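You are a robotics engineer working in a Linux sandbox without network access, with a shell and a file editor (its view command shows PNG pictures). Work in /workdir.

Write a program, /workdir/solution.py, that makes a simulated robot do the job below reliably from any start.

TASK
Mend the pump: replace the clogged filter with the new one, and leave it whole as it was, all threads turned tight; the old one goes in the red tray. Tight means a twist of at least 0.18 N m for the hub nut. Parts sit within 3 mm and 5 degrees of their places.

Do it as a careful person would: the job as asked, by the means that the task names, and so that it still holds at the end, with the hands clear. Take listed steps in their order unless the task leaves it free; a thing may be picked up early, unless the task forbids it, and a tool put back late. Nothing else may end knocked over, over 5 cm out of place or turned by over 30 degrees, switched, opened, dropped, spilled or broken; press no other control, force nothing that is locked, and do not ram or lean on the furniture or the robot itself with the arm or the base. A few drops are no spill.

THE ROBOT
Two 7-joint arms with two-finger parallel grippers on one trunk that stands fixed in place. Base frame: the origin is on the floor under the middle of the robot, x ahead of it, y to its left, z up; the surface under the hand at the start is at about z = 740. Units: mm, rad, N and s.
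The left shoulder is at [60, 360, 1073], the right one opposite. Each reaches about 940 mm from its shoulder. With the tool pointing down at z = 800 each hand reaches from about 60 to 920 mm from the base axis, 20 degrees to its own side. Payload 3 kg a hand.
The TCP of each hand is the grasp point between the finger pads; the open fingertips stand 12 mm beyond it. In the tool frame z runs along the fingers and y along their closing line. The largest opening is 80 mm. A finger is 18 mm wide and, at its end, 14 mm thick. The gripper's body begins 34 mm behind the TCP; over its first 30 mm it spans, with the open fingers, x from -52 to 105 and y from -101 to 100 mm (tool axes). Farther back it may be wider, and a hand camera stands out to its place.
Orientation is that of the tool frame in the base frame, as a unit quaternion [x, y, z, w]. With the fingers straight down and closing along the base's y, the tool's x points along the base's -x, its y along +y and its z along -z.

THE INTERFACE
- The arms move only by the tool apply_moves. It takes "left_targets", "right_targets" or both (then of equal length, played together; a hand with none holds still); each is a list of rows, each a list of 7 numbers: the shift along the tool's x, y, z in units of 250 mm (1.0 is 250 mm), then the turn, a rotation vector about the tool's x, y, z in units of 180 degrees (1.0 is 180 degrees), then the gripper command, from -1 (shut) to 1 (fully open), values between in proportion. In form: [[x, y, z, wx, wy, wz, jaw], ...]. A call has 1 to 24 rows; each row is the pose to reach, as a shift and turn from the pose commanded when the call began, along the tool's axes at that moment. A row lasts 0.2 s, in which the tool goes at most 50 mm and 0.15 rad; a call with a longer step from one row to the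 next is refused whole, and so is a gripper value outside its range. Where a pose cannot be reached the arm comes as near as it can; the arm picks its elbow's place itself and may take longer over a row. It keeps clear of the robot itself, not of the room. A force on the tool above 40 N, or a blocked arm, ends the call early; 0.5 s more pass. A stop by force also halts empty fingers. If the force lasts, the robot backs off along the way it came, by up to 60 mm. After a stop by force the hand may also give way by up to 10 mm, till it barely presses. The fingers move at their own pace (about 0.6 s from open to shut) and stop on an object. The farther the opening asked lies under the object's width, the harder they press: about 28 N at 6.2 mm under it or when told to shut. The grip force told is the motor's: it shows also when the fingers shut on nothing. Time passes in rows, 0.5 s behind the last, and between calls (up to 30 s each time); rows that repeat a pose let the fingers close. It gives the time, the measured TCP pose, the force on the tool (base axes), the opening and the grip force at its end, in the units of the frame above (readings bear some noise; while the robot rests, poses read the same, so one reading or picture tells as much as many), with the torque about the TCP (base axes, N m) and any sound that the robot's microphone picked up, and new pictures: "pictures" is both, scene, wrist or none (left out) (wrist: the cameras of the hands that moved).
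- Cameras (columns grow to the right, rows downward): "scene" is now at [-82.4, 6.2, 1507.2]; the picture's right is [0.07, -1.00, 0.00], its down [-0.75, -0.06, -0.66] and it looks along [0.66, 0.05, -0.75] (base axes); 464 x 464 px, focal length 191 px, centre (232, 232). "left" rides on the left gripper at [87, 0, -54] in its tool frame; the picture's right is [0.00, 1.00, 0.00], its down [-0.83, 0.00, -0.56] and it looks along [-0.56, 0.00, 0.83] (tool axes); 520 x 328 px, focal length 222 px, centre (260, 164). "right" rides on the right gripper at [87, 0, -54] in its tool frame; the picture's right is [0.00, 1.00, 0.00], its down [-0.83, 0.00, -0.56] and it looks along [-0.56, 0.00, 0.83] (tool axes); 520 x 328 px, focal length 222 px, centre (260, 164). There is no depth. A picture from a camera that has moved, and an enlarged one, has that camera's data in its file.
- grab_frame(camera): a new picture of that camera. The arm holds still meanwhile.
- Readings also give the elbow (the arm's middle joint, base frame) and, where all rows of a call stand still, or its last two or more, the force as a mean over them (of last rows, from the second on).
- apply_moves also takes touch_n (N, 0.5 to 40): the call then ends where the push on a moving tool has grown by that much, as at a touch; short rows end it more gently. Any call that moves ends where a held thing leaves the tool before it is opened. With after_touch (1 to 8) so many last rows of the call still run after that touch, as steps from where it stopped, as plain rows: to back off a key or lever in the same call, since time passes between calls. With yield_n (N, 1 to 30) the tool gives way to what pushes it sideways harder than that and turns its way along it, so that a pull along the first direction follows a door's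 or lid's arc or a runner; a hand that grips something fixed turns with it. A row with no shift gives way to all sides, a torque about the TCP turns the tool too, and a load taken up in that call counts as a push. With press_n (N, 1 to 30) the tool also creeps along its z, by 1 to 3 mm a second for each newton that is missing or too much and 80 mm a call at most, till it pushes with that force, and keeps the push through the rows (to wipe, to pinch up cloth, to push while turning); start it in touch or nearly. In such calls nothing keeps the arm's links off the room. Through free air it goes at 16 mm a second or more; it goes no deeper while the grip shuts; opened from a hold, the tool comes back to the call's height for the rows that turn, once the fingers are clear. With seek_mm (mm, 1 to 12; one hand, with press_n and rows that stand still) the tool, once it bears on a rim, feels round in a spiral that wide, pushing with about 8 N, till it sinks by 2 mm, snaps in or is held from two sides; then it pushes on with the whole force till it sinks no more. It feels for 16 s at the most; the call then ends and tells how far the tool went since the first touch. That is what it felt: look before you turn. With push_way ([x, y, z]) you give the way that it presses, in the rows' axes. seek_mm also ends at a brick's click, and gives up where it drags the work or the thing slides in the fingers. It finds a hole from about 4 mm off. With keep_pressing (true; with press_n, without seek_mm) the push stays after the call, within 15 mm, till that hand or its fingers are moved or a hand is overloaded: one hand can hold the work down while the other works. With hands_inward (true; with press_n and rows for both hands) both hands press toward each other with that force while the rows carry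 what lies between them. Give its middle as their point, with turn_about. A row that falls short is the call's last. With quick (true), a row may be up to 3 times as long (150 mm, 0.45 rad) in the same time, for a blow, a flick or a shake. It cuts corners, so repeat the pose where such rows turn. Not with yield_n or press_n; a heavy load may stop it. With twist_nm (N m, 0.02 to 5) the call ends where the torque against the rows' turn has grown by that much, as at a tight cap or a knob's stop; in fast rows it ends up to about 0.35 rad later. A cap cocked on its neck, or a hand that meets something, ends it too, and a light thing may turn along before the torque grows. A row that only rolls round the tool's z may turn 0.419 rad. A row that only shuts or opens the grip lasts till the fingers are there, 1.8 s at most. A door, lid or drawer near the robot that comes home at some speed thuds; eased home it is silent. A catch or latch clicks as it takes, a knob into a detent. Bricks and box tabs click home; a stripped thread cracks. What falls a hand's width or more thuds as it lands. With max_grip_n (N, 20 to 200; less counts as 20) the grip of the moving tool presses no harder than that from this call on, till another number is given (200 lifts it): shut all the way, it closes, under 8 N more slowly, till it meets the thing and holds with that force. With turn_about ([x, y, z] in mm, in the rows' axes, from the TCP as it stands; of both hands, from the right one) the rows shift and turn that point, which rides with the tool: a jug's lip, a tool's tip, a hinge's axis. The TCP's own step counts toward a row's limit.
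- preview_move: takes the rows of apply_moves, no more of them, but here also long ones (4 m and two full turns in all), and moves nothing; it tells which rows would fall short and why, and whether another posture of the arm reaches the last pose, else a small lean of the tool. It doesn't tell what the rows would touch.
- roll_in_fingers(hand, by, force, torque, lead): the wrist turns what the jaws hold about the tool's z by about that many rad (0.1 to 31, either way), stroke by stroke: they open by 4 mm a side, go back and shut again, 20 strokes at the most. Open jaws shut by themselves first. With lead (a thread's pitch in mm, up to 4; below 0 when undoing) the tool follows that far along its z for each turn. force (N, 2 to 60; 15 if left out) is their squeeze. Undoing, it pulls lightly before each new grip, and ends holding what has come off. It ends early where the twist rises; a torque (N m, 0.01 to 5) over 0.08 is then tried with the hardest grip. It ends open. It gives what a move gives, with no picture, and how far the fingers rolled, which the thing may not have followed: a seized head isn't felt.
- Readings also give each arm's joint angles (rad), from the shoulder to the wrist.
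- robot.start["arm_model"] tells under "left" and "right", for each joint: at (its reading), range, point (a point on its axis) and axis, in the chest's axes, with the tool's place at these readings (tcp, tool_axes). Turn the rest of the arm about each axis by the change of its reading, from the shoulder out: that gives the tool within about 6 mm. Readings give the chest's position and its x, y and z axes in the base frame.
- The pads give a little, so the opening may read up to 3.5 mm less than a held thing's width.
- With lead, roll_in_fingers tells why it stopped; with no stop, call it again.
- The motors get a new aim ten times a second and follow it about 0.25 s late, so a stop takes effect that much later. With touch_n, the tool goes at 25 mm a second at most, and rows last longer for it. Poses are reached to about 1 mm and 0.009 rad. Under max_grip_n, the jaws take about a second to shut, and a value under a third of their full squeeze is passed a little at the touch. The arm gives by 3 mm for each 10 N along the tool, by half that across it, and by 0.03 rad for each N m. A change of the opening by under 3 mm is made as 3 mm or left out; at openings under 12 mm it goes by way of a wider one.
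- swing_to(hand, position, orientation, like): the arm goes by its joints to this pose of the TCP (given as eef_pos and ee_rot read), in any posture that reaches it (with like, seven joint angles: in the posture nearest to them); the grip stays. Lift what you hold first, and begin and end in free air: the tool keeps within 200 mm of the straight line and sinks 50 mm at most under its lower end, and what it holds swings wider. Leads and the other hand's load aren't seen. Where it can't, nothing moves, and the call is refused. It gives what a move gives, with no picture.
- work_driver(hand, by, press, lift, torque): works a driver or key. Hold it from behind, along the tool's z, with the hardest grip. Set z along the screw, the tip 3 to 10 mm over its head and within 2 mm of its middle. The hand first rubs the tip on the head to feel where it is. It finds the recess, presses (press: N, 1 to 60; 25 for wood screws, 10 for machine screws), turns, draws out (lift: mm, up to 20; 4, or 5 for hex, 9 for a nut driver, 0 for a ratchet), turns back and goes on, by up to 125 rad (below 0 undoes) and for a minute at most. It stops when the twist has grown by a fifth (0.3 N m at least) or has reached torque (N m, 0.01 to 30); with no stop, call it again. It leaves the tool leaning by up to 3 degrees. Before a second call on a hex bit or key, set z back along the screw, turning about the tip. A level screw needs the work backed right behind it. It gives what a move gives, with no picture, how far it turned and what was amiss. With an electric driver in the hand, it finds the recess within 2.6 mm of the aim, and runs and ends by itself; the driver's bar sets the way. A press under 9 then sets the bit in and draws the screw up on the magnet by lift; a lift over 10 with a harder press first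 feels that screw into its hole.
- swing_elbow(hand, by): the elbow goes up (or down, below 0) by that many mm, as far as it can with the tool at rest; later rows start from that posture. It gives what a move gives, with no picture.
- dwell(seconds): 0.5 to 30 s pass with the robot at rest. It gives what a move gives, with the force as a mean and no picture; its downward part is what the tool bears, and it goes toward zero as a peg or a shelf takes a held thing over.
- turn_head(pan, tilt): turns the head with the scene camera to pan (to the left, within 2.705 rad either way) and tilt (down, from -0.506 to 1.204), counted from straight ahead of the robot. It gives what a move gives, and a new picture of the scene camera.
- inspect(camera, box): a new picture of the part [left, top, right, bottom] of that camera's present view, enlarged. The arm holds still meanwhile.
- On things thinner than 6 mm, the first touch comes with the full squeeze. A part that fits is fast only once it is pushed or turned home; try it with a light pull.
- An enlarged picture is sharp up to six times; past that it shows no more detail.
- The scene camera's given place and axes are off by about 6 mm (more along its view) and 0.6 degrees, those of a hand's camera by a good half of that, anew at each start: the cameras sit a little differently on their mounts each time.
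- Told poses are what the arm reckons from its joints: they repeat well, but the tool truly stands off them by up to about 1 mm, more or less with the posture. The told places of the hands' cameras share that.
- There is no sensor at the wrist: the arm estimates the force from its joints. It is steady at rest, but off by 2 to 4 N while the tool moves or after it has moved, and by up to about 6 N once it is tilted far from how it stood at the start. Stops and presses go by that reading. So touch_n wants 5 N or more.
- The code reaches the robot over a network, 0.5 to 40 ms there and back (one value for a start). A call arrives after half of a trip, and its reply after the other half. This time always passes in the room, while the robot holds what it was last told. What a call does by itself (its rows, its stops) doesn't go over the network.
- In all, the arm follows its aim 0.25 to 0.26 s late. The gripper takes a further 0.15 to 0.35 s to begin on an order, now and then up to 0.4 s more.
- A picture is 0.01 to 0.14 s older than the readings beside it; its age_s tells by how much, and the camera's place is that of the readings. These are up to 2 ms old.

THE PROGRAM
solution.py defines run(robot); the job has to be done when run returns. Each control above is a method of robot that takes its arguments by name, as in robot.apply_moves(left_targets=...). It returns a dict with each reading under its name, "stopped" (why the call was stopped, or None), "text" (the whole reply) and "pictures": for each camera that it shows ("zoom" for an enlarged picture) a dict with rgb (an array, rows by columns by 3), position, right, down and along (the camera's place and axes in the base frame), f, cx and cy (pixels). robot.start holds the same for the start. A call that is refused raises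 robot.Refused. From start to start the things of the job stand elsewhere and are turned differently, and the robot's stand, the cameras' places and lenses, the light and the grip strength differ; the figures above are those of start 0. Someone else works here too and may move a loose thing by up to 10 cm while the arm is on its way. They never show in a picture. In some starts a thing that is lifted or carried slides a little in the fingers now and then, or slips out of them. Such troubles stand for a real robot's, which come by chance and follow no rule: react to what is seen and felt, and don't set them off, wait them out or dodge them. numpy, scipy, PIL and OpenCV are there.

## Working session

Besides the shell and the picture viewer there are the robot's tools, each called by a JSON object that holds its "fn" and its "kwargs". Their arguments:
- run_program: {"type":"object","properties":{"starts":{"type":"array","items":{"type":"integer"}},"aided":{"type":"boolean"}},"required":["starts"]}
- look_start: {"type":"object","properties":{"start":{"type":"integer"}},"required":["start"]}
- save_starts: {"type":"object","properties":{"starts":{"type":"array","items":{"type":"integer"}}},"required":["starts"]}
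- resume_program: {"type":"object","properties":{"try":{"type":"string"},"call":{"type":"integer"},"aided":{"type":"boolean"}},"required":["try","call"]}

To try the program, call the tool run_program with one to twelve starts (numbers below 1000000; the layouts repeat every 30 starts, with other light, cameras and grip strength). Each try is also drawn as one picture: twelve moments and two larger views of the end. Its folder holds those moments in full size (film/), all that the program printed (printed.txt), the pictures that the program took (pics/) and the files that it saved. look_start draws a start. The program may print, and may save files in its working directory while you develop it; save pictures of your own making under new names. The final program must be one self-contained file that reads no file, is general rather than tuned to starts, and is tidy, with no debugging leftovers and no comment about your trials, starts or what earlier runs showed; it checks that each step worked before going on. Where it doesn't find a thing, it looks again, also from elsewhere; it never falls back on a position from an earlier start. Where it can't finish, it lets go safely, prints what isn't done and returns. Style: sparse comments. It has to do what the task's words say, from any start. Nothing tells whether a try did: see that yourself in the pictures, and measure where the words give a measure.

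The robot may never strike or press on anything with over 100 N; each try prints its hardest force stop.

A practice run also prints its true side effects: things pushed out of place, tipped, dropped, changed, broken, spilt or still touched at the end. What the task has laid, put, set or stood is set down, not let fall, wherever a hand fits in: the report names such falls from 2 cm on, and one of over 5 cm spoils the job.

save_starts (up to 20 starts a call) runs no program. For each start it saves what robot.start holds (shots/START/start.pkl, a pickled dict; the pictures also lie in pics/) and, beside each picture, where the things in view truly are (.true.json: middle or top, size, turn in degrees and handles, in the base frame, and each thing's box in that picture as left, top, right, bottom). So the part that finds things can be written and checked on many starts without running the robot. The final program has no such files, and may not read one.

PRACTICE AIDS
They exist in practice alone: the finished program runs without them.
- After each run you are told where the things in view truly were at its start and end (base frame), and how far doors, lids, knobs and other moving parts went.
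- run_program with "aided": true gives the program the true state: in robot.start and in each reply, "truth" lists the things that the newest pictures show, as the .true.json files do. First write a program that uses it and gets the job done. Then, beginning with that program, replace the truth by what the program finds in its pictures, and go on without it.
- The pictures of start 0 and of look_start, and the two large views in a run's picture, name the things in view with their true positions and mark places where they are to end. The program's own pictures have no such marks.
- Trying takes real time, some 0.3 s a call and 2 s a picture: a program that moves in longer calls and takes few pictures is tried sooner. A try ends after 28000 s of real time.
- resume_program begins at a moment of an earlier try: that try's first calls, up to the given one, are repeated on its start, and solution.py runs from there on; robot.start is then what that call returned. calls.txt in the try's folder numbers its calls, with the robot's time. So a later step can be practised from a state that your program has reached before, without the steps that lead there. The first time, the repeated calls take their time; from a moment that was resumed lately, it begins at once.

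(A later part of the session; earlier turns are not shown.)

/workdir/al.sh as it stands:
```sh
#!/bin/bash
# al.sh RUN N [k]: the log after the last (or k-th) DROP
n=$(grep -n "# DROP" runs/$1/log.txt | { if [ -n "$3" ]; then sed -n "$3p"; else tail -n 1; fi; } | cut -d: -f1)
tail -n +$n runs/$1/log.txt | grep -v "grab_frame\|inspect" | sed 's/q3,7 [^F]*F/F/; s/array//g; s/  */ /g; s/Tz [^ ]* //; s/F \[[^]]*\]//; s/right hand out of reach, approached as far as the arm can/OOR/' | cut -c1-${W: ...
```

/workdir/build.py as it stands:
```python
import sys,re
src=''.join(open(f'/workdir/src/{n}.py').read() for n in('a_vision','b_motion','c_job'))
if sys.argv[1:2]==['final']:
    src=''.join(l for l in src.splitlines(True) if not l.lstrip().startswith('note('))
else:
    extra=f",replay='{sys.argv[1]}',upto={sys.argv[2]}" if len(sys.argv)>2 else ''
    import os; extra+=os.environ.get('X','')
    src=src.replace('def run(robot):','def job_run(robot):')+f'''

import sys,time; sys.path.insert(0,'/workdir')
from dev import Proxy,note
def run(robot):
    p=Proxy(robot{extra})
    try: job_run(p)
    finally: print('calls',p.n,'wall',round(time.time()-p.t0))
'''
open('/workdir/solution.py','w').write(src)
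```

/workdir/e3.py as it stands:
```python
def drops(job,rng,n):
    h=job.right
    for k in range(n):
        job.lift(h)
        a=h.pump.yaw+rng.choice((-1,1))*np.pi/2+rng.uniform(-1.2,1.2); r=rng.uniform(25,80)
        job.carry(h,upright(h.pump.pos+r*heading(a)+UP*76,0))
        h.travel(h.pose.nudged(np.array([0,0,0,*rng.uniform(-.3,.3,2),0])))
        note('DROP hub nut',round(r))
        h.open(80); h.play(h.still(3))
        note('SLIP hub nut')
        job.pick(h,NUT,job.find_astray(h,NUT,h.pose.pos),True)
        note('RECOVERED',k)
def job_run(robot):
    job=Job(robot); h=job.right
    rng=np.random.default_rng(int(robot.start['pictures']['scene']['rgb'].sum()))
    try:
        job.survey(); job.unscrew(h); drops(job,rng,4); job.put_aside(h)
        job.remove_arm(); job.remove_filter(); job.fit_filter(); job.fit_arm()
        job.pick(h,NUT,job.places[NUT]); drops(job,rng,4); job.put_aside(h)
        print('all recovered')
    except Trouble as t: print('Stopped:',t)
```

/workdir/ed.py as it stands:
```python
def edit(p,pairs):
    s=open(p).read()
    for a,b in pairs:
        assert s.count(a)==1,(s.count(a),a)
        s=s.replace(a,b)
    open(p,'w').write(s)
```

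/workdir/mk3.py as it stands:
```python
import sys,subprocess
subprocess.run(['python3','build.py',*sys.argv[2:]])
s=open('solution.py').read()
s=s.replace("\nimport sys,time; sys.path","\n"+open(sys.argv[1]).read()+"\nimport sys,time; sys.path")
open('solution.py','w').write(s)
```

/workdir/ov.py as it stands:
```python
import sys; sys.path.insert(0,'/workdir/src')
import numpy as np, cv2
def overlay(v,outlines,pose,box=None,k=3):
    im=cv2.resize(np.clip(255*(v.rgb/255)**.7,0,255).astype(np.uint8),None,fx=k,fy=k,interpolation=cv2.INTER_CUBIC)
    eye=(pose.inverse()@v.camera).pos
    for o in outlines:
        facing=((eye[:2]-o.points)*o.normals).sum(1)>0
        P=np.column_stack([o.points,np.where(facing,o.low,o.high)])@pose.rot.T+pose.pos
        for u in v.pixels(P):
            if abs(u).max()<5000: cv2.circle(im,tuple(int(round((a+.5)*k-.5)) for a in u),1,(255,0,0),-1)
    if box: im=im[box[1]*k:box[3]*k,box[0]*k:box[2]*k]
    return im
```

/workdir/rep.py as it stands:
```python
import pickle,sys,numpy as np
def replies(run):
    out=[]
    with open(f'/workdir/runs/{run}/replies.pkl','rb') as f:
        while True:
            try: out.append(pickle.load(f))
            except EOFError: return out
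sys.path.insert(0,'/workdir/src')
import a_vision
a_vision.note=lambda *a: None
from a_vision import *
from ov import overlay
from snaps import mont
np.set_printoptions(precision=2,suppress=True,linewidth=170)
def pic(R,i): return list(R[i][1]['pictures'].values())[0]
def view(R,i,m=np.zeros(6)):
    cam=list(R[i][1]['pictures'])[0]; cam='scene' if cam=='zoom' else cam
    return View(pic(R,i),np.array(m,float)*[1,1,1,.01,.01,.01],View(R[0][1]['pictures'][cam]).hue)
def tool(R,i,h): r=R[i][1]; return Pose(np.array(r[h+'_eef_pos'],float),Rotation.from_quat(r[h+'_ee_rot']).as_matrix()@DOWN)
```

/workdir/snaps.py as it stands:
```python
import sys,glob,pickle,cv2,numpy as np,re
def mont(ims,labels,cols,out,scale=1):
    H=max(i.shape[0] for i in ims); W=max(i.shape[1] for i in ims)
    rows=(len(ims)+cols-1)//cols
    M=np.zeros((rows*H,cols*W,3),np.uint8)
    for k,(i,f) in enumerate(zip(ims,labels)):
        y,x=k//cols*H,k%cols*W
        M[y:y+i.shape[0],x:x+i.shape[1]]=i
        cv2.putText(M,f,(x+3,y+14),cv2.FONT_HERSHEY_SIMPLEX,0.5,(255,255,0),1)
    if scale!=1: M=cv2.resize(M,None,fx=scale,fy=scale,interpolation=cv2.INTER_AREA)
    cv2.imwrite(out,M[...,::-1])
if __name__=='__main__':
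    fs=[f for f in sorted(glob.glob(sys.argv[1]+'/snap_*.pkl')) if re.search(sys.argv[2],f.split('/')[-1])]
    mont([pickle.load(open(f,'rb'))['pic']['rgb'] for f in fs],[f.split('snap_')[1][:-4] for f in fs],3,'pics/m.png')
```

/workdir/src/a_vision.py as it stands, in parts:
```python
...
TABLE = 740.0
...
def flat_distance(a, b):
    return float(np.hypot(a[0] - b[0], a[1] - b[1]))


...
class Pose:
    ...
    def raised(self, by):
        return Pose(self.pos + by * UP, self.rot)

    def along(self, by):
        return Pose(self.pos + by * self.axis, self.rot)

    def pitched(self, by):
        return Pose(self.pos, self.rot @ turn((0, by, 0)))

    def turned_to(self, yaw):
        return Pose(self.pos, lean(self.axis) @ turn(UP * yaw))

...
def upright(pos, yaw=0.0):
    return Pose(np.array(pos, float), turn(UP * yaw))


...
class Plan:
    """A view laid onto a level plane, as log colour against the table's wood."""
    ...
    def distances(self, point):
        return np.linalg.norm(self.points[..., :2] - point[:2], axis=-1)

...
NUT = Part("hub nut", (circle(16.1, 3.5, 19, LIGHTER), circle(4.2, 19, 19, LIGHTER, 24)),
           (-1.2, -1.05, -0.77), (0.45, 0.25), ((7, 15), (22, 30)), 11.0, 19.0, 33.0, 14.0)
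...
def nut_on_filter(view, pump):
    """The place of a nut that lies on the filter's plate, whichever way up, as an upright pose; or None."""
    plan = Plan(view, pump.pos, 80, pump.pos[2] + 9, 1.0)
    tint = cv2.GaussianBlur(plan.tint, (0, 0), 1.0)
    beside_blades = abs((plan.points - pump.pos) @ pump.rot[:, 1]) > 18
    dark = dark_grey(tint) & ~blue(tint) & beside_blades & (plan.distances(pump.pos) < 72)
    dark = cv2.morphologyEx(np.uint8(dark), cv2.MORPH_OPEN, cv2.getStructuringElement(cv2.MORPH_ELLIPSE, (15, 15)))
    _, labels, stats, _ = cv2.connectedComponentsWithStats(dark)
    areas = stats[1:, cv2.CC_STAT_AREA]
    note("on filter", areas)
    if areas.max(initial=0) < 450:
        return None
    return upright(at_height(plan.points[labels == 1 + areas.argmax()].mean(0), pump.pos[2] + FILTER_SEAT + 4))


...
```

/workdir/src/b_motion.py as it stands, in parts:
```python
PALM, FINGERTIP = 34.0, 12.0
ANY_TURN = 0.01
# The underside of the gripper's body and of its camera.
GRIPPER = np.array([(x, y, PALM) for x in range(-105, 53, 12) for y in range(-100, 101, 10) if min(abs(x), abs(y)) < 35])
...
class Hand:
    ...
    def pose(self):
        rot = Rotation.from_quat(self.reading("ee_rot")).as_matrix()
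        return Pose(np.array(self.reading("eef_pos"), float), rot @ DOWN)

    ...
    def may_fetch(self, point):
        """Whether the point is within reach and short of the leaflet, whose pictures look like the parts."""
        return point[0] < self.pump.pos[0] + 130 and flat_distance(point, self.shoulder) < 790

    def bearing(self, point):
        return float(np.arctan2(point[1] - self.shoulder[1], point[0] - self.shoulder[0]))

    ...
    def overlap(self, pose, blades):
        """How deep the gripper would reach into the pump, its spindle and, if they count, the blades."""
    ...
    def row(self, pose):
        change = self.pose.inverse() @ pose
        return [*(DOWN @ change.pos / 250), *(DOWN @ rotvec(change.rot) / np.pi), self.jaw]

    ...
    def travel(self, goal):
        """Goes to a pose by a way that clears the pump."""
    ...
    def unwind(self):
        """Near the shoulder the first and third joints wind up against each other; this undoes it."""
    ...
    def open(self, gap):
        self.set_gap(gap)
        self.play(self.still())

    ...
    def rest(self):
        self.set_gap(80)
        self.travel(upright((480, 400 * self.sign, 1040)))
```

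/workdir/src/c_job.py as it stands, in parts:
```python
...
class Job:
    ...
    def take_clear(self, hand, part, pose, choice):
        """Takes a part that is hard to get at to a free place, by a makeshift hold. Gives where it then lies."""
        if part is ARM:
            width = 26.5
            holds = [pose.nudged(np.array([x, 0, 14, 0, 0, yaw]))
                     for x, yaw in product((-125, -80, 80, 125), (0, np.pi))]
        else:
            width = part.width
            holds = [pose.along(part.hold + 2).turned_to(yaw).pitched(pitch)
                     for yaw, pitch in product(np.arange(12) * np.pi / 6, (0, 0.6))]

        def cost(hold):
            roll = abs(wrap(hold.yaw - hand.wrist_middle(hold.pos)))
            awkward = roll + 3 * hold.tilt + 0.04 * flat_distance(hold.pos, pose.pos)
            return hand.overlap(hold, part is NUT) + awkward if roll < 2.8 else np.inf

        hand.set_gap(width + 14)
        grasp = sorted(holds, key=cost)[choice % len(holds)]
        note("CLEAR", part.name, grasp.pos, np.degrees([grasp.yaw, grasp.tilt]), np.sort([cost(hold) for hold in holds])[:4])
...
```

View /workdir/t.png

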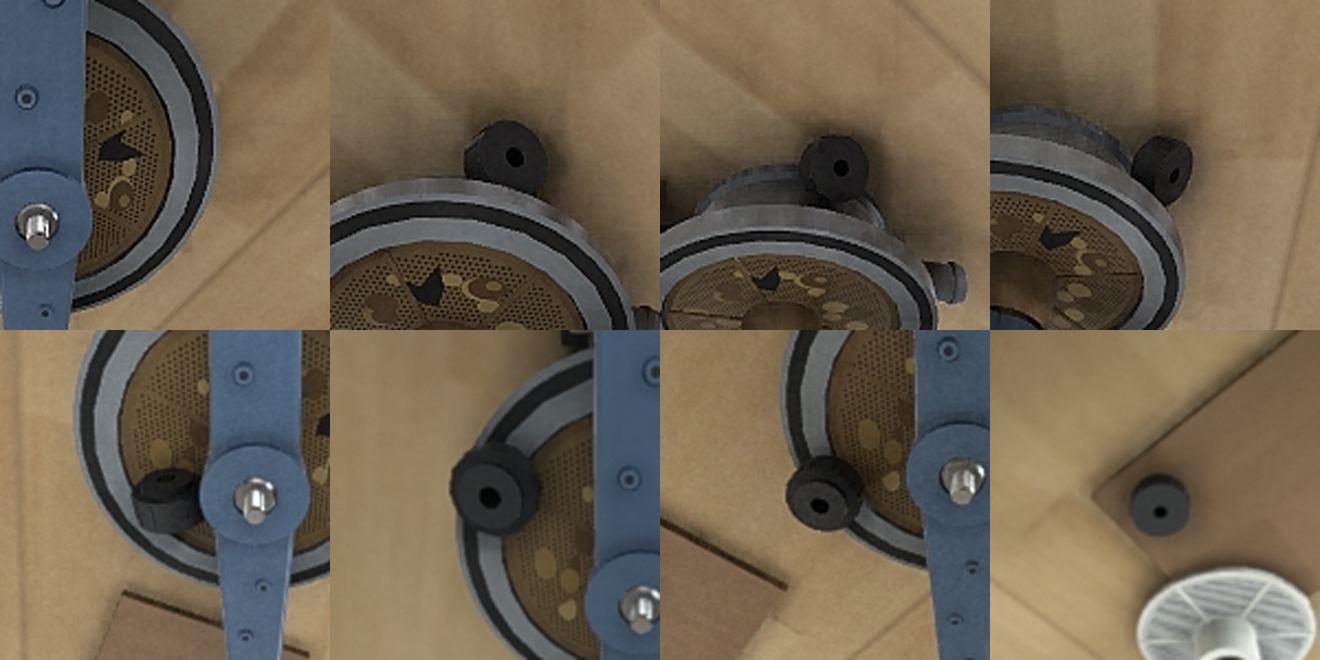

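```bash
cd /workdir && cat > ch.py <<'EOF'
from ed import edit
edit('src/a_vision.py',[
('plan = Plan(view, pump.pos, 80, pump.pos[2] + 9, 1.0)','plan = Plan(view, pump.pos, 90, pump.pos[2] + 9, 1.0)'),
('(plan.distances(pump.pos) < 72)','(plan.distances(pump.pos) < 88)'),
("The place of a nut that lies on the filter's plate, whichever","The place of a nut that lies on the filter or the rim, whichever"),
])
edit('src/c_job.py',[
('''            holds = [pose.along(part.hold + 2).turned_to(yaw).pitched(pitch)
                     for yaw, pitch in product(np.arange(12) * np.pi / 6, (0, 0.6))]
''','''            holds = [pose.along(part.hold + rise).turned_to(yaw).pitched(pitch)
                     for rise, yaw, pitch in product((2, 9), np.arange(12) * np.pi / 6, (0, 0.3, -0.3, 0.6))]
'''),
('''            awkward = roll + 3 * hold.tilt + 0.04 * flat_distance(hold.pos, pose.pos)
            return hand.overlap(hold, part is NUT) + awkward if roll < 2.8 else np.inf
''','''            if roll > 2.8 or flat_distance(hold.along(370).pos, hand.shoulder) > REACH:
                return np.inf
            off = 0.04 * flat_distance(hold.pos, pose.pos) + 0.3 * (hold.pos[2] - pose.pos[2])
            return hand.overlap(hold, part is NUT) + roll + 3 * hold.tilt + off
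'''),
])
edit('src/b_motion.py',[
('ANY_TURN = 0.01\n','REACH = 790.0\nANY_TURN = 0.01\n'),
('flat_distance(point, self.shoulder) < 790','flat_distance(point, self.shoulder) < REACH'),
])
edit('e3.py',[('rng.uniform(-1.2,1.2); r=rng.uniform(25,80)','rng.uniform(-.6,.6); r=rng.uniform(42,60)')])
EOF
python3 ch.py && python3 mk3.py e3.py
```

```text
(no output)
```

{"fn": "run_program", "kwargs": {"starts": [51,52,56,44,45,55], "aided": true}}

```text
start 51: the program ran to its end; ended at 230 s after 142 calls; force stops 0; side effects: none; picture: runs/039_start51/film.png
truly, at the start (base frame, mm): dishwasher pump middle [639.0, -81.0, 801.0], turned -77.0 degrees; new filter middle [628.0, 212.0, 763.0], turned 154.0 degrees; blue spray arm middle [635.0, -63.0, 838.0], turned -77.0 degrees; hub nut middle [635.0, -63.0, 857.0], turned -77.0 degrees; clogged filter middle [635.0, -63.0, 809.0], turned -77.0 degrees; dwp scrap top [541.0, -353.0, 744.0], turned -95.0 degrees; spare part board middle [636.0, 171.0, 744.0], turned -101.0 degrees; pump leaflet middle [927.0, 78.0, 873.0], turned -88.0 degrees; red tray middle [541.0, -353.0, 752.0], turned -95.0 degrees
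truly, at the end (base frame, mm): dishwasher pump middle [639.0, -81.0, 801.0], turned -77.0 degrees; new filter middle [628.0, 212.0, 763.0], turned 154.0 degrees; blue spray arm middle [634.0, -63.0, 838.0], turned -83.0 degrees; hub nut middle [390.0, -236.0, 761.0], turned 164.0 degrees; clogged filter middle [634.0, -63.0, 810.0], turned -77.0 degrees; dwp scrap top [541.0, -353.0, 744.0], turned -95.0 degrees; spare part board middle [636.0, 171.0, 744.0], turned -101.0 degrees; red tray middle [541.0, -353.0, 752.0], turned -95.0 degrees; kitchen scale middle [620.0, 755.0, 889.0], turned 90.0 degrees; pump leaflet middle [927.0, 78.0, 873.0], turned -88.0 degrees
Stopped: the hub nut has slipped
calls 142 wall 232

start 52: the program ran to its end; ended at 560 s after 381 calls; force stops 0; side effects: none; picture: runs/039_start52/film.png
truly, at the start (base frame, mm): dishwasher pump middle [577.0, 78.0, 801.0], turned -56.0 degrees; new filter middle [495.0, 426.0, 763.0], turned -3.0 degrees; blue spray arm middle [567.0, 93.0, 838.0], turned -56.0 degrees; hub nut middle [567.0, 93.0, 857.0], turned -56.0 degrees; clogged filter middle [567.0, 93.0, 809.0], turned -56.0 degrees; dwp scrap top [491.0, -251.0, 744.0], turned -94.0 degrees; red tray middle [491.0, -251.0, 752.0], turned -94.0 degrees; spare part board middle [565.0, 397.0, 744.0], turned -97.0 degrees
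truly, at the end (base frame, mm): dishwasher pump middle [577.0, 78.0, 801.0], turned -57.0 degrees; new filter middle [495.0, 426.0, 763.0], turned -3.0 degrees; blue spray arm middle [566.0, 94.0, 838.0], turned -56.0 degrees; hub nut middle [557.0, 58.0, 807.0], turned -178.0 degrees; clogged filter middle [567.0, 94.0, 809.0], turned -56.0 degrees; dwp scrap top [491.0, -251.0, 744.0], turned -94.0 degrees; spare part board middle [565.0, 397.0, 744.0], turned -97.0 degrees; pump leaflet middle [879.0, 126.0, 873.0], turned -100.0 degrees; red tray middle [491.0, -251.0, 752.0], turned -94.0 degrees
Stopped: the hub nut cannot be gripped
calls 381 wall 560

start 56: the program ran to its end; ended at 848 s after 552 calls; force stops 0; side effects: none; picture: runs/039_start56/film.png
truly, at the start (base frame, mm): dishwasher pump middle [574.0, 35.0, 801.0], turned -71.0 degrees; new filter middle [592.0, 380.0, 763.0], turned -2.0 degrees; blue spray arm middle [567.0, 53.0, 838.0], turned -71.0 degrees; hub nut middle [567.0, 53.0, 857.0], turned -71.0 degrees; clogged filter middle [567.0, 53.0, 809.0], turned -71.0 degrees; dwp scrap top [665.0, -271.0, 744.0], turned -119.0 degrees; red tray middle [665.0, -271.0, 752.0], turned -119.0 degrees; spare part board middle [542.0, 331.0, 744.0], turned -92.0 degrees
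truly, at the end (base frame, mm): dishwasher pump middle [574.0, 35.0, 801.0], turned -71.0 degrees; new filter middle [568.0, 53.0, 809.0], turned -10.0 degrees; blue spray arm middle [568.0, 53.0, 838.0], turned -73.0 degrees; hub nut middle [535.0, 93.0, 809.0], turned -151.0 degrees; clogged filter middle [668.0, -271.0, 759.0], turned -101.0 degrees; dwp scrap top [665.0, -271.0, 744.0], turned -119.0 degrees; spare part board middle [542.0, 331.0, 744.0], turned -92.0 degrees
Stopped: the hub nut is not to be found
calls 552 wall 824

start 44: the program ran to its end; ended at 975 s after 633 calls; force stops 0; side effects: none; picture: runs/039_start44/film.png
truly, at the start (base frame, mm): dishwasher pump middle [577.0, 4.0, 801.0], turned -147.0 degrees; new filter middle [628.0, 348.0, 763.0], turned -35.0 degrees; blue spray arm middle [593.0, 15.0, 838.0], turned -147.0 degrees; hub nut middle [593.0, 15.0, 857.0], turned -147.0 degrees; clogged filter middle [593.0, 15.0, 809.0], turned -147.0 degrees; dwp scrap top [527.0, -267.0, 744.0], turned -109.0 degrees; red tray middle [527.0, -267.0, 752.0], turned -109.0 degrees; spare part board middle [548.0, 286.0, 744.0], turned -93.0 degrees; pump leaflet middle [870.0, -17.0, 873.0], turned -90.0 degrees
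truly, at the end (base frame, mm): dishwasher pump middle [578.0, 4.0, 801.0], turned -147.0 degrees; new filter middle [594.0, 14.0, 810.0], turned -91.0 degrees; blue spray arm middle [594.0, 14.0, 838.0], turned -148.0 degrees; hub nut middle [374.0, 123.0, 749.0], turned 141.0 degrees; clogged filter middle [530.0, -266.0, 759.0], turned -173.0 degrees; dwp scrap top [527.0, -267.0, 744.0], turned -109.0 degrees; spare part board middle [548.0, 286.0, 744.0], turned -93.0 degrees; kitchen scale middle [570.0, 755.0, 889.0], turned 90.0 degrees; red tray middle [527.0, -267.0, 752.0], turned -109.0 degrees
all recovered
calls 633 wall 957

start 45: the program ran to its end; ended at 709 s after 452 calls; force stops 0; side effects: dwp nut is still touched; picture: runs/039_start45/film.png
truly, at the start (base frame, mm): dishwasher pump middle [493.0, -46.0, 801.0], turned -72.0 degrees; new filter middle [547.0, 333.0, 763.0], turned -64.0 degrees; blue spray arm middle [487.0, -27.0, 838.0], turned -72.0 degrees; hub nut middle [487.0, -27.0, 857.0], turned -72.0 degrees; clogged filter middle [487.0, -27.0, 809.0], turned -72.0 degrees; dwp scrap top [495.0, -355.0, 744.0], turned -91.0 degrees; spare part board middle [570.0, 268.0, 744.0], turned -107.0 degrees; red tray middle [495.0, -355.0, 752.0], turned -91.0 degrees; pump leaflet middle [846.0, 64.0, 873.0], turned -93.0 degrees
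truly, at the end (base frame, mm): dishwasher pump middle [493.0, -45.0, 801.0], turned -72.0 degrees; new filter middle [487.0, -27.0, 810.0], turned -133.0 degrees; blue spray arm middle [487.0, -27.0, 838.0], turned -72.0 degrees; hub nut middle [288.0, 177.0, 895.0], turned 31.0 degrees; clogged filter middle [498.0, -355.0, 759.0], turned -109.0 degrees; dwp scrap top [495.0, -355.0, 744.0], turned -91.0 degrees; spare part board middle [570.0, 268.0, 744.0], turned -107.0 degrees; kitchen scale middle [570.0, 755.0, 889.0], turned 90.0 degrees
Stopped: a pose is out of reach
calls 452 wall 680

start 55: the program ran to its end; ended at 646 s after 421 calls; force stops 0; side effects: dwp nut is still touched; picture: runs/039_start55/film.png
truly, at the start (base frame, mm): dishwasher pump middle [610.0, -38.0, 801.0], turned -46.0 degrees; new filter middle [725.0, 243.0, 763.0], turned 75.0 degrees; blue spray arm middle [596.0, -24.0, 838.0], turned -46.0 degrees; hub nut middle [596.0, -24.0, 857.0], turned -46.0 degrees; clogged filter middle [596.0, -24.0, 809.0], turned -46.0 degrees; dwp scrap top [686.0, -375.0, 744.0], turned -108.0 degrees; spare part board middle [657.0, 246.0, 744.0], turned -84.0 degrees; pump leaflet middle [934.0, 75.0, 873.0], turned -86.0 degrees; red tray middle [686.0, -375.0, 752.0], turned -108.0 degrees
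truly, at the end (base frame, mm): dishwasher pump middle [609.0, -38.0, 801.0], turned -46.0 degrees; new filter middle [597.0, -24.0, 810.0], turned 75.0 degrees; blue spray arm middle [597.0, -24.0, 838.0], turned -46.0 degrees; hub nut middle [501.0, -477.0, 896.0], turned -31.0 degrees; clogged filter middle [688.0, -376.0, 759.0], turned -79.0 degrees; dwp scrap top [686.0, -375.0, 744.0], turned -108.0 degrees; red tray middle [686.0, -375.0, 752.0], turned -108.0 degrees; spare part board middle [657.0, 246.0, 744.0], turned -84.0 degrees; kitchen scale middle [670.0, 755.0, 889.0], turned 90.0 degrees
Stopped: a pose is out of reach
calls 421 wall 635
```

```bash
cd /workdir && cat > st.py <<'EOF'
import sys,glob,re
for d in sorted(sum((glob.glob('runs/'+a) for a in sys.argv[1:]),[])):
    print('==',d[5:],open(d+'/printed.txt').read().split('\n')[0])
    o=[];last=None;first=False;call=0
    for l in open(d+'/log.txt'):
        if l[:1].isdigit(): call=l.split()[0]
        m=re.search(r'N(\[\S+) y\S+ t(\d+)',l)
        if m: last=m[1]+'t'+m[2]
        if '# DROP' in l: o=[f'@{call}']; first=True
        if '# on filter' in l and o: o.append((last if first else '')+' lump'+re.sub(r'\s+',',',l.split('filter')[1].strip())); first=False
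        if '# CLEAR' in l and o: a=re.findall(r'\[(.*?)\]',l); o.append(f"CLEAR{[round(float(x)) for x in a[0].split()+a[1].split()+a[2].split()[:1] if x!='inf']}".replace(' ',''))
        if 'take_clear>shut' in l or 'tip_nut>shut' in l: o.append(('tip' if 'tip_nut>shut' in l else '')+'g'+l.split(' g ')[1].split()[0])
        if '# lie' in l and o and float(l.split()[2])>.62: o.append('lie'+l.split(']')[1].split()[0])
        if '# RECOVERED' in l: print('  ok',*o,'->',call); o=[]
    if o: print('  FAIL',*o[:30])
EOF
python3 st.py '039*' | cut -c1-420
```

```text
== 039_start44 all recovered
  ok @65 [614,60,813]t90 lump[249,695] CLEAR[617,69,821,120,17,11] g18.5  lump[] lie92 tipg30.1  lump[] lie1 -> 130
  ok @134 [544,38,809]t10 lump[1505] CLEAR[538,40,821,120,17,8] g31.1  lump[] lie1 -> 173
  ok @177 [563,51,807]t0 lump[1158] CLEAR[562,56,821,120,17,8] g31.8  lump[] lie1 -> 214
  ok @218 [427,-4,755]t90 lump[] lie91 CLEAR[428,-4,756,0,17,7] g18.9  lump[] lie92 tipg29.7  lump[] lie2 -> 303
  ok @436 [599,57,813]t90 lump[319,927] CLEAR[601,61,821,120,17,9] g29.7  lump[282] lie90 tipg29.7  lump[310] lie2 -> 495
  ok @499 [635,-16,807]t0 lump[,264,1490] CLEAR[637,-15,821,120,17,8] g31.8  lump[329] lie1 -> 538
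  ok @542 [629,-14,807]t0 lump[,329,1225] CLEAR[629,-13,821,120,17,8] g29.7  lump[329] lie1 -> 581
  ok @585 [604,66,807]t0 lump[,308,1513] CLEAR[606,68,821,120,17,8] g29.7  lump[317] lie1 -> 622
== 039_start45 Stopped: a pose is out of reach
  ok @66 [538,-21,807]t0 lump[1127] CLEAR[540,-19,822,30,17,9] g32.0  lump[] lie1 -> 103
  ok @107 [447,-38,807]t0 lump[968] CLEAR[445,-37,822,30,17,9] g31.6  lump[] lie1 -> 143
  ok @147 [525,-44,813]t90 lump[602] CLEAR[524,-43,822,150,17,24]  lump[567] CLEAR[525,-43,822,0,17,23] g30.8  lump[] lie91 tipg29.6  lump[] lie1 -> 212
  ok @216 [516,-14,813]t90 lump[554] CLEAR[517,-10,822,30,17,17] g29.6  lump[] lie90 tipg29.6  lump[] lie1 -> 275
  FAIL @407 [440,-50,813]t90 lump[1178] CLEAR[436,-51,822,30,17,9] g18.7  lump[] lie90 tipg29.6
== 039_start51 Stopped: the hub nut has slipped
  ok @66 [686,-57,807]t0 lump[1161] CLEAR[689,-55,822,150,17,13] g30.6  lump[] lie1 -> 101
  ok @105 [668,-73,807]t0 lump[838] CLEAR[670,-72,822,0,17,19] g30.1  lump[] lie1 -> 139
== 039_start52 Stopped: the hub nut cannot be gripped
  ok @71 [516,61,886]t22 lump[]  lump[] lie180 tipg31.9  lump[] lie90 tipg30.0  lump[] lie2 -> 186
  ok @190 [607,135,810]t12 lump[1136] CLEAR[607,137,822,60,0,14] g31.9  lump[] lie2 -> 226
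  ok @230 [526,62,807]t0 lump[1282] CLEAR[521,59,822,60,17,8] g29.6  lump[] lie2  lump[] -> 271
  FAIL @275 [557,58,807]t180 lump[269]  lump[377] CLEAR[555,57,816,30,6,20] CLEAR[557,58,823,-150,11,22] CLEAR[555,57,824,30,12,17] CLEAR[556,58,824,-150,12,18] CLEAR[556,57,824,-150,12,19] CLEAR[556,58,824,-150,12,19] CLEAR[556,58,822,59,11,22] CLEAR[556,57,823,59,9,20]
== 039_start55 Stopped: a pose is out of reach
  ok @66 [614,14,807]t0 lump[881] CLEAR[614,17,822,30,17,11] g31.9  lump[] lie1 -> 100
  ok @104 [598,24,807]t0 lump[1131] CLEAR[597,31,822,60,17,14] g29.8  lump[] lie1 -> 138
  ok @142 [635,-15,807]t0 lump[909] CLEAR[635,-14,822,30,17,17] g31.9  lump[] lie1 -> 176
  ok @180 [565,-45,807]t0 lump[837] CLEAR[561,-46,822,30,17,11] g31.3  lump[] lie1 -> 215
  FAIL @345 [626,143,755]t90 lump[] lie90 CLEAR[626,142,756,120,17,6] g30.1  lump[] lie91 tipg29.8
== 039_start56 Stopped: the hub nut is not to be found
  ok @66 [642,67,816]t90 lump[932] CLEAR[639,67,815,180,0,7] g33.2  lump[] lie91 tipg29.8  lump[] lie1 -> 119
  ok @123 [531,46,808]t0 lump[956] CLEAR[528,45,822,30,17,10] g31.9  lump[] lie1 -> 156
  ok @160 [620,1,810]t180 lump[926] CLEAR[620,2,815,0,0,17] g30.1  lump[] lie179 tipg30.1  lump[] lie90 tipg29.8  lump[] lie1 -> 243
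  ok @247 [593,96,813]t90 lump[1119] CLEAR[592,103,822,30,0,15] g18.9  lump[] lie91 tipg29.8  lump[] lie1 -> 311
  FAIL @447 [529,90,812]t38 lump[807] CLEAR[521,90,822,30,0,22]  lump[818] CLEAR[520,90,822,-150,0,21]  lump[816] CLEAR[521,89,815,150,17,22]  lump[401]
```

```bash
cd /workdir && for s in 45 55; do tail -n 9 runs/039_start$s/log.txt | cut -c1-260; done; grep -H -A0 "tip_nut>feel" runs/039*/log.txt | sed 's/runs.//; s/.log.txt//; s/ F .*//; s/find_astray.*7.0}//' | awk '{print}' | cut -c1-100 | awk 'NR%1==0' | head -50; python3 - <<'EOF'
from rep import *
R=replies('039_start45'); m=R[0][1]['arm_model']['right']
print(m)
EOF
```

```text
448 704.0 tip_nut>lift>go r 4  [272.8, 5.2, 781.5] q3,7 -0.105 -1.932 F [-0.4, 0.6, 1.7] Tz -0.09 g 29.6 
  TRUE N[273,5,775] y75 t90 f754
449 inspect scene tip_nut>free_place>overview
450 705.5 tip_nut>travel>go r 4  [273.5, 5.5, 900.9] q3,7 -0.162 -1.827 F [-1.1, 0.6, 1.3] Tz -0.02 g 29.6 
  TRUE N[274,5,894] y76 t90 f873
451 707.0 tip_nut>travel>go r 5  [283.0, 177.4, 899.0] q3,7 -0.112 -2.002 F [-0.7, 0.5, 1.4] Tz -0.02 g 29.6 
  TRUE N[283,177,892] y91 t90 f871
452 708.9 tip_nut>travel>go r 8  [283.1, 177.5, 900.1] q3,7 -0.506 -1.018 F [0.3, -0.3, 2.3] Tz 0.09 g 29.6  right hand out of reach, approached as far as the arm can=row 7 (row 7: the arm would meet the other arm; short by 0.0 mm and 0.122 rad)
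  TRUE N[288,177,895] y31 t47 f873
417 638.5 tip_nut>lift>go r 4  [363.5, 18.4, 782.0] q3,7 -0.026 -0.356 F [1.5, -1.6, -0.6] Tz -0.08 g 29.8 
  TRUE N[364,20,775] y160 t90 f753
418 inspect scene tip_nut>free_place>overview
419 639.9 tip_nut>travel>go r 4  [362.4, 18.9, 900.8] q3,7 -0.03 -0.318 F [2.3, 0.1, -0.8] Tz -0.13 g 29.8 
  TRUE N[363,20,894] y160 t90 f872
420 643.5 tip_nut>travel>go r 15  [494.6, -477.3, 899.5] q3,7 -0.798 -3.414 F [1.6, 1.5, -1.7] Tz -0.19 g 29.8 
  TRUE N[494,-477,893] y-90 t90 f871
421 645.6 tip_nut>travel>go r 8  [496.7, -477.2, 901.4] q3,7 -1.977 -3.662 F [0.6, -0.6, -0.2] Tz -0.13 g 29.8  right hand out of reach, approached as far as the arm can=row 7 (row 7: joint 6, 7 at its end (1 is at the shoulder); short by 1.0 mm and 0.14 rad)
  TRUE N[501,-477,896] y-31 t47 f873
039_start44:104 177.8  [372.7, -217.1, 760.6] q3,7 -0.024 -2.096
--
039_start44:112 192.6  [341.2, 71.5, 757.7] q3,7 -0.325 -0.386
--
039_start44:277 440.5  [412.6, -385.0, 761.5] q3,7 -0.024 -2.026
--
039_start44:285 455.9  [342.3, 71.3, 758.6] q3,7 -0.028 -0.394
--
039_start44:467 720.1  [380.4, -210.5, 762.0] q3,7 2.496 -1.239
--
039_start44:475 738.1  [342.5, 70.4, 758.4] q3,7 0.663 -0.48
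--
039_start44:476 739.0  [342.6, 70.9, 758.3] q3,7 0.663 -0.482
--
039_start45:186 302.0  [269.7, -78.1, 762.0] q3,7 2.409 -1.342
--
039_start45:194 318.8  [314.7, 177.2, 758.8] q3,7 2.187 -1.447
--
039_start45:195 319.9  [315.0, 177.3, 758.8] q3,7 2.183 -1.443
--
039_start45:249 406.4  [265.3, -57.3, 762.0] q3,7 -0.305 -0.951
--
039_start45:257 422.2  [327.3, 176.3, 759.6] q3,7 -0.956 -1.417
--
039_start45:258 423.4  [327.4, 176.5, 759.5] q3,7 -0.958 -1.412
--
039_start45:446 700.9  [273.1, 5.7, 762.3] q3,7 -0.08 -1.953
--
039_start52:130 188.2  [357.6, -41.7, 756.3] q3,7 -0.161 -2.248
--
039_start52:138 204.2  [330.6, 137.7, 764.1] q3,7 -0.274 -0.553
--
039_start52:139 205.3  [330.5, 137.6, 764.1] q3,7 -0.272 -0.552
--
039_start52:158 227.8  [331.8, 133.5, 761.4] q3,7 0.047 -2.079
--
039_start52:166 241.9  [383.2, -58.2, 758.8] q3,7 0.068 -0.208
--
039_start55:415 636.1  [363.2, 18.3, 762.2] q3,7 -0.023 -0.361
--
039_start56:94 163.3  [510.8, -227.3, 761.1] q3,7 0.108 -0.717
--
039_start56:102 179.6  [358.7, 16.9, 758.5] q3,7 0.41 -0.377
--
039_start56:188 311.0  [506.5, -228.9, 757.2] q3,7 0.824 -1.471
--
039_start56:196 328.1  [361.9, 13.3, 764.6] q3,7 0.319 -0.368
--
039_start56:197 329.2  [361.9, 13.2, 764.6] q3,7 0.319 -0.37
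--
{'at': [0.19373, -0.23405, 0.12811, 2.2705, 0.03281, 1.10287, 0.30299], 'range': [[-2.86234, 2.86234], [-1.72788, 1.72788], [-2.86234, 2.86234], [0.10472, 3.03687], [-2.86234, 2.86234], [-0.57596, 3.12414], [-3.64774, 2.07694]], 'point': [[60.0, -360.0, 0.0], [60.0, -360.0, 0.0], [-11.9, -374.1, 307.4], [64.2, -348.4, 326.4], [426.0, -232.3, 227.0], [426.0, -232.3, 227.0], [510.0, -206.0, 120.0]], 'axis': [[0.0, 0.0, 1.0], [-0.1925, 0.9813, 0.0], [-0.2276, -0.0446, 0.9727], [-0.3128, 0.9494, -0.0296], [0.852, 0.2667, -0.4505], [-0.2989, 0.9543, -0.0003], [0.0007, -0.0001, -1.0]], 'slides': [False, False, False, False, False, False, False], 'tcp': [510.1, -206.1, 20.0], 'tool_axes': [[-1.0, -0.0005, -0.0007], [-0.0005, 1.0, -0.0001], [0.0007, -0.0001, -1.0]]}
```

```bash
cd /workdir && cat > e4.py <<'EOF'
def job_run(robot):
    job=Job(robot); h=job.right
    job.left.rest(); h.rest(); h.pump=upright((900,0,801))
    first=True
    for x,y in ((520,-480),(480,-300),(430,-150),(360,-40),(320,0),(320,100),(320,177),(350,177),(420,177),(520,177),(600,-100),(640,-460)):
        p=np.array([x,y,TABLE]); o=[]
        h.unwind()
        for aside in (1.7,2.0,2.3,2.6):
            over=upright(p,h.bearing(p)+aside)
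            try: h.travel(over.raised(160))
            except OutOfReach: o.append('X'); continue
            rows=[h.row(over.raised(160).pitched(0.87*k/7)) for k in range(1,8)]+[h.row(over.raised(z).pitched(0.87)) for z in (130,100,70,40,17)]
            r=robot.r.preview_move(right_targets=[[float(v) for v in w] for w in rows])
            if first: print({k:v for k,v in r.items() if k not in('pictures','truth')}); first=False
            o.append(r['text'][:0]+' '.join(re.findall(r'row \d+: [^;)]*',r['text'])[:1]) or 'ok')
        print(x,y,round(flat_distance(p,h.shoulder)),o)
import re
EOF
python3 mk3.py e4.py
```

```text
(no output)
```

{"fn": "run_program", "kwargs": {"starts": [47], "aided": true}}

```text
start 47: the program ran to its end; ended at 78 s after 98 calls; force stops 0; side effects: none; picture: runs/040_start47/film.png
truly, at the start (base frame, mm): dishwasher pump middle [635.0, 24.0, 801.0], turned -116.0 degrees; new filter middle [619.0, 309.0, 763.0], turned 20.0 degrees; blue spray arm middle [644.0, 41.0, 838.0], turned -116.0 degrees; hub nut middle [644.0, 41.0, 857.0], turned -116.0 degrees; clogged filter middle [644.0, 41.0, 809.0], turned -116.0 degrees; dwp scrap top [542.0, -307.0, 744.0], turned -52.0 degrees; spare part board middle [561.0, 296.0, 744.0], turned -96.0 degrees; red tray middle [542.0, -307.0, 752.0], turned -52.0 degrees
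truly, at the end (base frame, mm): dishwasher pump middle [635.0, 24.0, 801.0], turned -116.0 degrees; new filter middle [619.0, 309.0, 763.0], turned 20.0 degrees; blue spray arm middle [644.0, 41.0, 838.0], turned -116.0 degrees; hub nut middle [644.0, 41.0, 857.0], turned -116.0 degrees; clogged filter middle [644.0, 41.0, 809.0], turned -116.0 degrees; dwp scrap top [542.0, -307.0, 744.0], turned -52.0 degrees; red tray middle [542.0, -307.0, 752.0], turned -52.0 degrees; spare part board middle [561.0, 296.0, 744.0], turned -96.0 degrees
{'stopped': None, 'text': 'every row is in reach', 'every row is in reach': ''}
520 -480 475 ['ok', 'ok', 'ok', 'ok']
480 -300 424 ['ok', 'ok', 'ok', 'ok']
430 -150 425 ['ok', 'ok', 'ok', 'ok']
360 -40 439 ['ok', 'ok', 'ok', 'ok']
320 0 444 ['ok', 'ok', 'ok', 'ok']
320 100 528 ['ok', 'ok', 'ok', 'ok']
320 177 597 ['row 7: the arm would meet the other arm', 'ok', 'ok', 'ok']
350 177 610 ['ok', 'ok', 'ok', 'ok']
420 177 647 ['ok', 'ok', 'ok', 'ok']
520 177 707 ['ok', 'ok', 'ok', 'ok']
600 -100 599 ['ok', 'ok', 'ok', 'ok']
640 -460 589 ['ok', 'ok', 'ok', 'ok']
calls 50 wall 49
```

```bash
cd /workdir && W=150 ./al.sh 039_start52 48; echo; W=150 ./al.sh 039_start56 30
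```

```text
 # DROP hub nut 59
276 392.9 drops>open r 1 [507.1, 90.4, 892.1]  g 79.8 
 TRUE N[557,58,807] y-178 t180 f798 O[567,94,809] y-56 t0 f794
277 394.0 drops r 3 [507.1, 90.4, 892.1]  g 79.8 
 # SLIP hub nut
278 396.9 look_from>travel>go r 12 [567.1, 94.1, 960.9]  g 79.8 
 # on filter [269]
280 399.6 look_from>travel>go r 11 [506.9, 89.9, 901.3]  g 79.8 
282 401.0 pick>travel>go r 3 [547.4, 58.2, 888.2]  g 54.7 
283 401.9 pick>travel>go r 2 [548.0, 57.4, 873.9]  g 54.7 
 # pick hub nut [547.3 57.66 804.74] None
285 403.3 look_from>travel>go r 2 [548.0, 57.4, 889.4]  g 79.8 
286 405.8 look_from>travel>go r 10 [566.1, 94.0, 961.6]  g 79.8 
 # on filter [377]
288 408.8 look_from>travel>go r 12 [548.1, 57.4, 899.8]  g 79.8 
290 409.7 look_from>travel>go r 2 [522.1, 26.1, 889.0]  g 79.8 
 # lie 0.17 [585.93 35.49 756.65] 90 [0.17 0.17 0.12 0.12 0.12 0.11]
293 411.8 look_from>travel>go r 7 [584.5, -6.2, 889.4]  g 79.8 
 # lie 0.21 [570.08 65.88 740.38] 3 [0.21 0.21 0.21 0.19 0.18 0.17]
296 413.9 look_from>travel>go r 7 [650.3, 16.3, 888.8]  g 79.8 
 # lie 0.18 [616.39 100.25 757.86] 92 [0.18 0.17 0.15 0.15 0.12 0.11]
299 418.4 look_from>travel>go r 19 [502.2, 93.2, 889.3]  g 79.8 
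301 420.5 look_from>travel>go r 8 [445.0, -5.0, 888.7]  g 79.8 
303 422.4 look_from>travel>go r 7 [508.8, -35.1, 888.9]  g 79.8 
305 424.4 look_from>travel>go r 7 [574.7, -8.9, 889.0]  g 79.8 
 # lie 0.26 [496.8 73.93 740.56] 1 [0.26 0.18 0.17 0.17 0.12 0.12]
308 428.9 look_from>travel>go r 19 [421.0, 60.9, 889.7]  g 79.8 
 # lie 0 None None []
311 431.1 pick>travel>go r 7 [553.9, 56.7, 888.2]  g 54.7 
312 432.2 pick>travel>go r 3 [553.4, 57.2, 867.6]  g 54.7 
 # pick hub nut [553.56 56.82 798.64] (([552.31, 55.6 , 799.94]), ([11.11, 0.08]))
 # CLEAR hub nut [555.1 56.91 815.64] [29.86 6.19] [20.32 21.71 21.76 21.83]
314 433.6 take_clear>travel>go r 2 [553.2, 57.3, 889.2]  g 46.7 
315 434.9 take_clear>travel>go r 4 [549.2, 51.8, 889.4]  g 46.7 
316 439.0 pick>take_clear>feel r 18 {'touch_n': 7.0} [552.0, 54.5, 850.4]  g 46.7 
317 441.4 pick>take_clear>feel r 17 {'touch_n': 7.0} [553.4, 55.9, 836.2]  g 46.7 stopped in row 9 (right hand): the force on the tool changed
 TRUE A[567,94,838] y-56 t0 f828 N[557,58,808] y-178 t180 f798 O[567,94,810] y-56 t0 f794
318 442.5 pick>take_clear>feel r 11 {'touch_n': 7.0} [553.3, 55.9, 836.1]  g 46.7 stopped in row 3 (right hand): the force on the tool changed
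319 443.2 pick>take_clear>open r 1 [553.3, 55.9, 836.1]  g 46.7 
320 444.7 pick>take_clear>go r 5 [550.0, 52.7, 880.6]  g 46.7 
 TRUE N[557,58,807] y-178 t180 f798
321 446.1 pick>travel>go r 2 [552.4, 55.9, 888.9]  g 54.7 
 # pick hub nut [552.31 55.6 799.94] (([552.49, 56.92, 800.06]), ([10.88, -0.07]))
 # CLEAR hub nut [556.65 58.16 822.65] [-150. 10.88] [21.58 21.81 21.86 22.87]
323 450.3 take_clear>travel>go r 18 [564.5, 60.6, 888.7]  g 46.7 
324 452.2 take_clear>travel>go r 7 [568.7, 61.8, 889.5]  g 46.7 
325 455.8 pick>take_clear>feel r 18 {'touch_n': 7.0} [564.1, 59.8, 860.0]  g 46.7 stopped in row 16 (right hand): the force on the tool change
 TRUE O[567,94,809] y-56 t0 f794

 # DROP hub nut 56
448 701.7 drops>open r 1 [513.0, 37.4, 892.5]  g 80.0 
 TRUE N[529,90,812] y-155 t38 f791
449 702.8 drops r 3 [513.0, 37.4, 892.5]  g 80.0 
 # SLIP hub nut
450 705.3 look_from>travel>go r 10 [566.5, 53.5, 962.4]  g 80.0 
 # on filter [807]
 # CLEAR hub nut [520.79 89.85 821.66] [30. 0.] [22.02 22.92 23.2 23.29]
452 708.1 take_clear>travel>go r 11 [520.2, 89.4, 889.3]  g 47.1 
453 712.5 find_astray>take_clear>feel r 18 {'touch_n': 7.0} [520.0, 90.7, 854.4]  g 47.1 stopped in row 18 (right hand): the force on the tool change
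 TRUE F[568,53,809] y-10 t0 f794 A[567,54,838] y-72 t2 f824 N[529,90,812] y-154 t36 f792
454 713.7 find_astray>take_clear>feel r 16 {'touch_n': 7.0} [519.4, 89.9, 854.2]  g 46.8 stopped in row 4 (right hand): the force on the tool changed
 TRUE A[567,53,838] y-72 t3 f824 N[528,90,812] y-154 t38 f792
455 714.5 find_astray>take_clear>open r 1 [520.1, 90.1, 854.7]  g 46.8 
 TRUE A[568,53,838] y-72 t1 f825 N[529,90,812] y-154 t36 f792
456 715.8 find_astray>take_clear>go r 4 [520.9, 89.3, 898.3]  g 47.1 
 TRUE A[568,53,838] y-71 t0 f828 N[529,90,812] y-154 t37 f792
457 718.5 look_from>travel>go r 11 [566.4, 53.3, 962.2]  g 80.0 
 # on filter [818]
 # CLEAR hub nut [520.44 89.55 821.66] [-150. 0.] [21.35 22.26 23.21 23.3 ]
459 721.9 take_clear>travel>go r 14 [521.1, 89.6, 889.0]  g 47.1 
460 725.9 find_astray>take_clear>feel r 18 {'touch_n': 7.0} [520.1, 90.4, 855.1]  g 47.1 stopped in row 18 (right hand): the force on the tool change
 TRUE A[568,53,837] y-71 t0 f828 N[529,90,812] y-154 t36 f792
461 727.2 find_astray>take_clear>feel r 17 {'touch_n': 7.0} [519.8, 90.2, 854.9]  g 46.8 stopped in row 4 (right hand): the force on the tool changed
 TRUE A[568,53,838] y-71 t0 f828 N[529,89,812] y-154 t36 f792
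462 727.9 find_astray>take_clear>open r 1 [519.9, 90.2, 854.9]  g 46.8 
463 729.2 find_astray>take_clear>go r 4 [520.2, 89.3, 898.8]  g 47.1 
464 732.5 look_from>travel>go r 14 [566.6, 52.4, 961.7]  g 80.0 
 # on filter [816]
 # CLEAR hub nut [520.74 89.04 814.66] [150. 17.19] [21.9 22.8 23.1 23.19]
```

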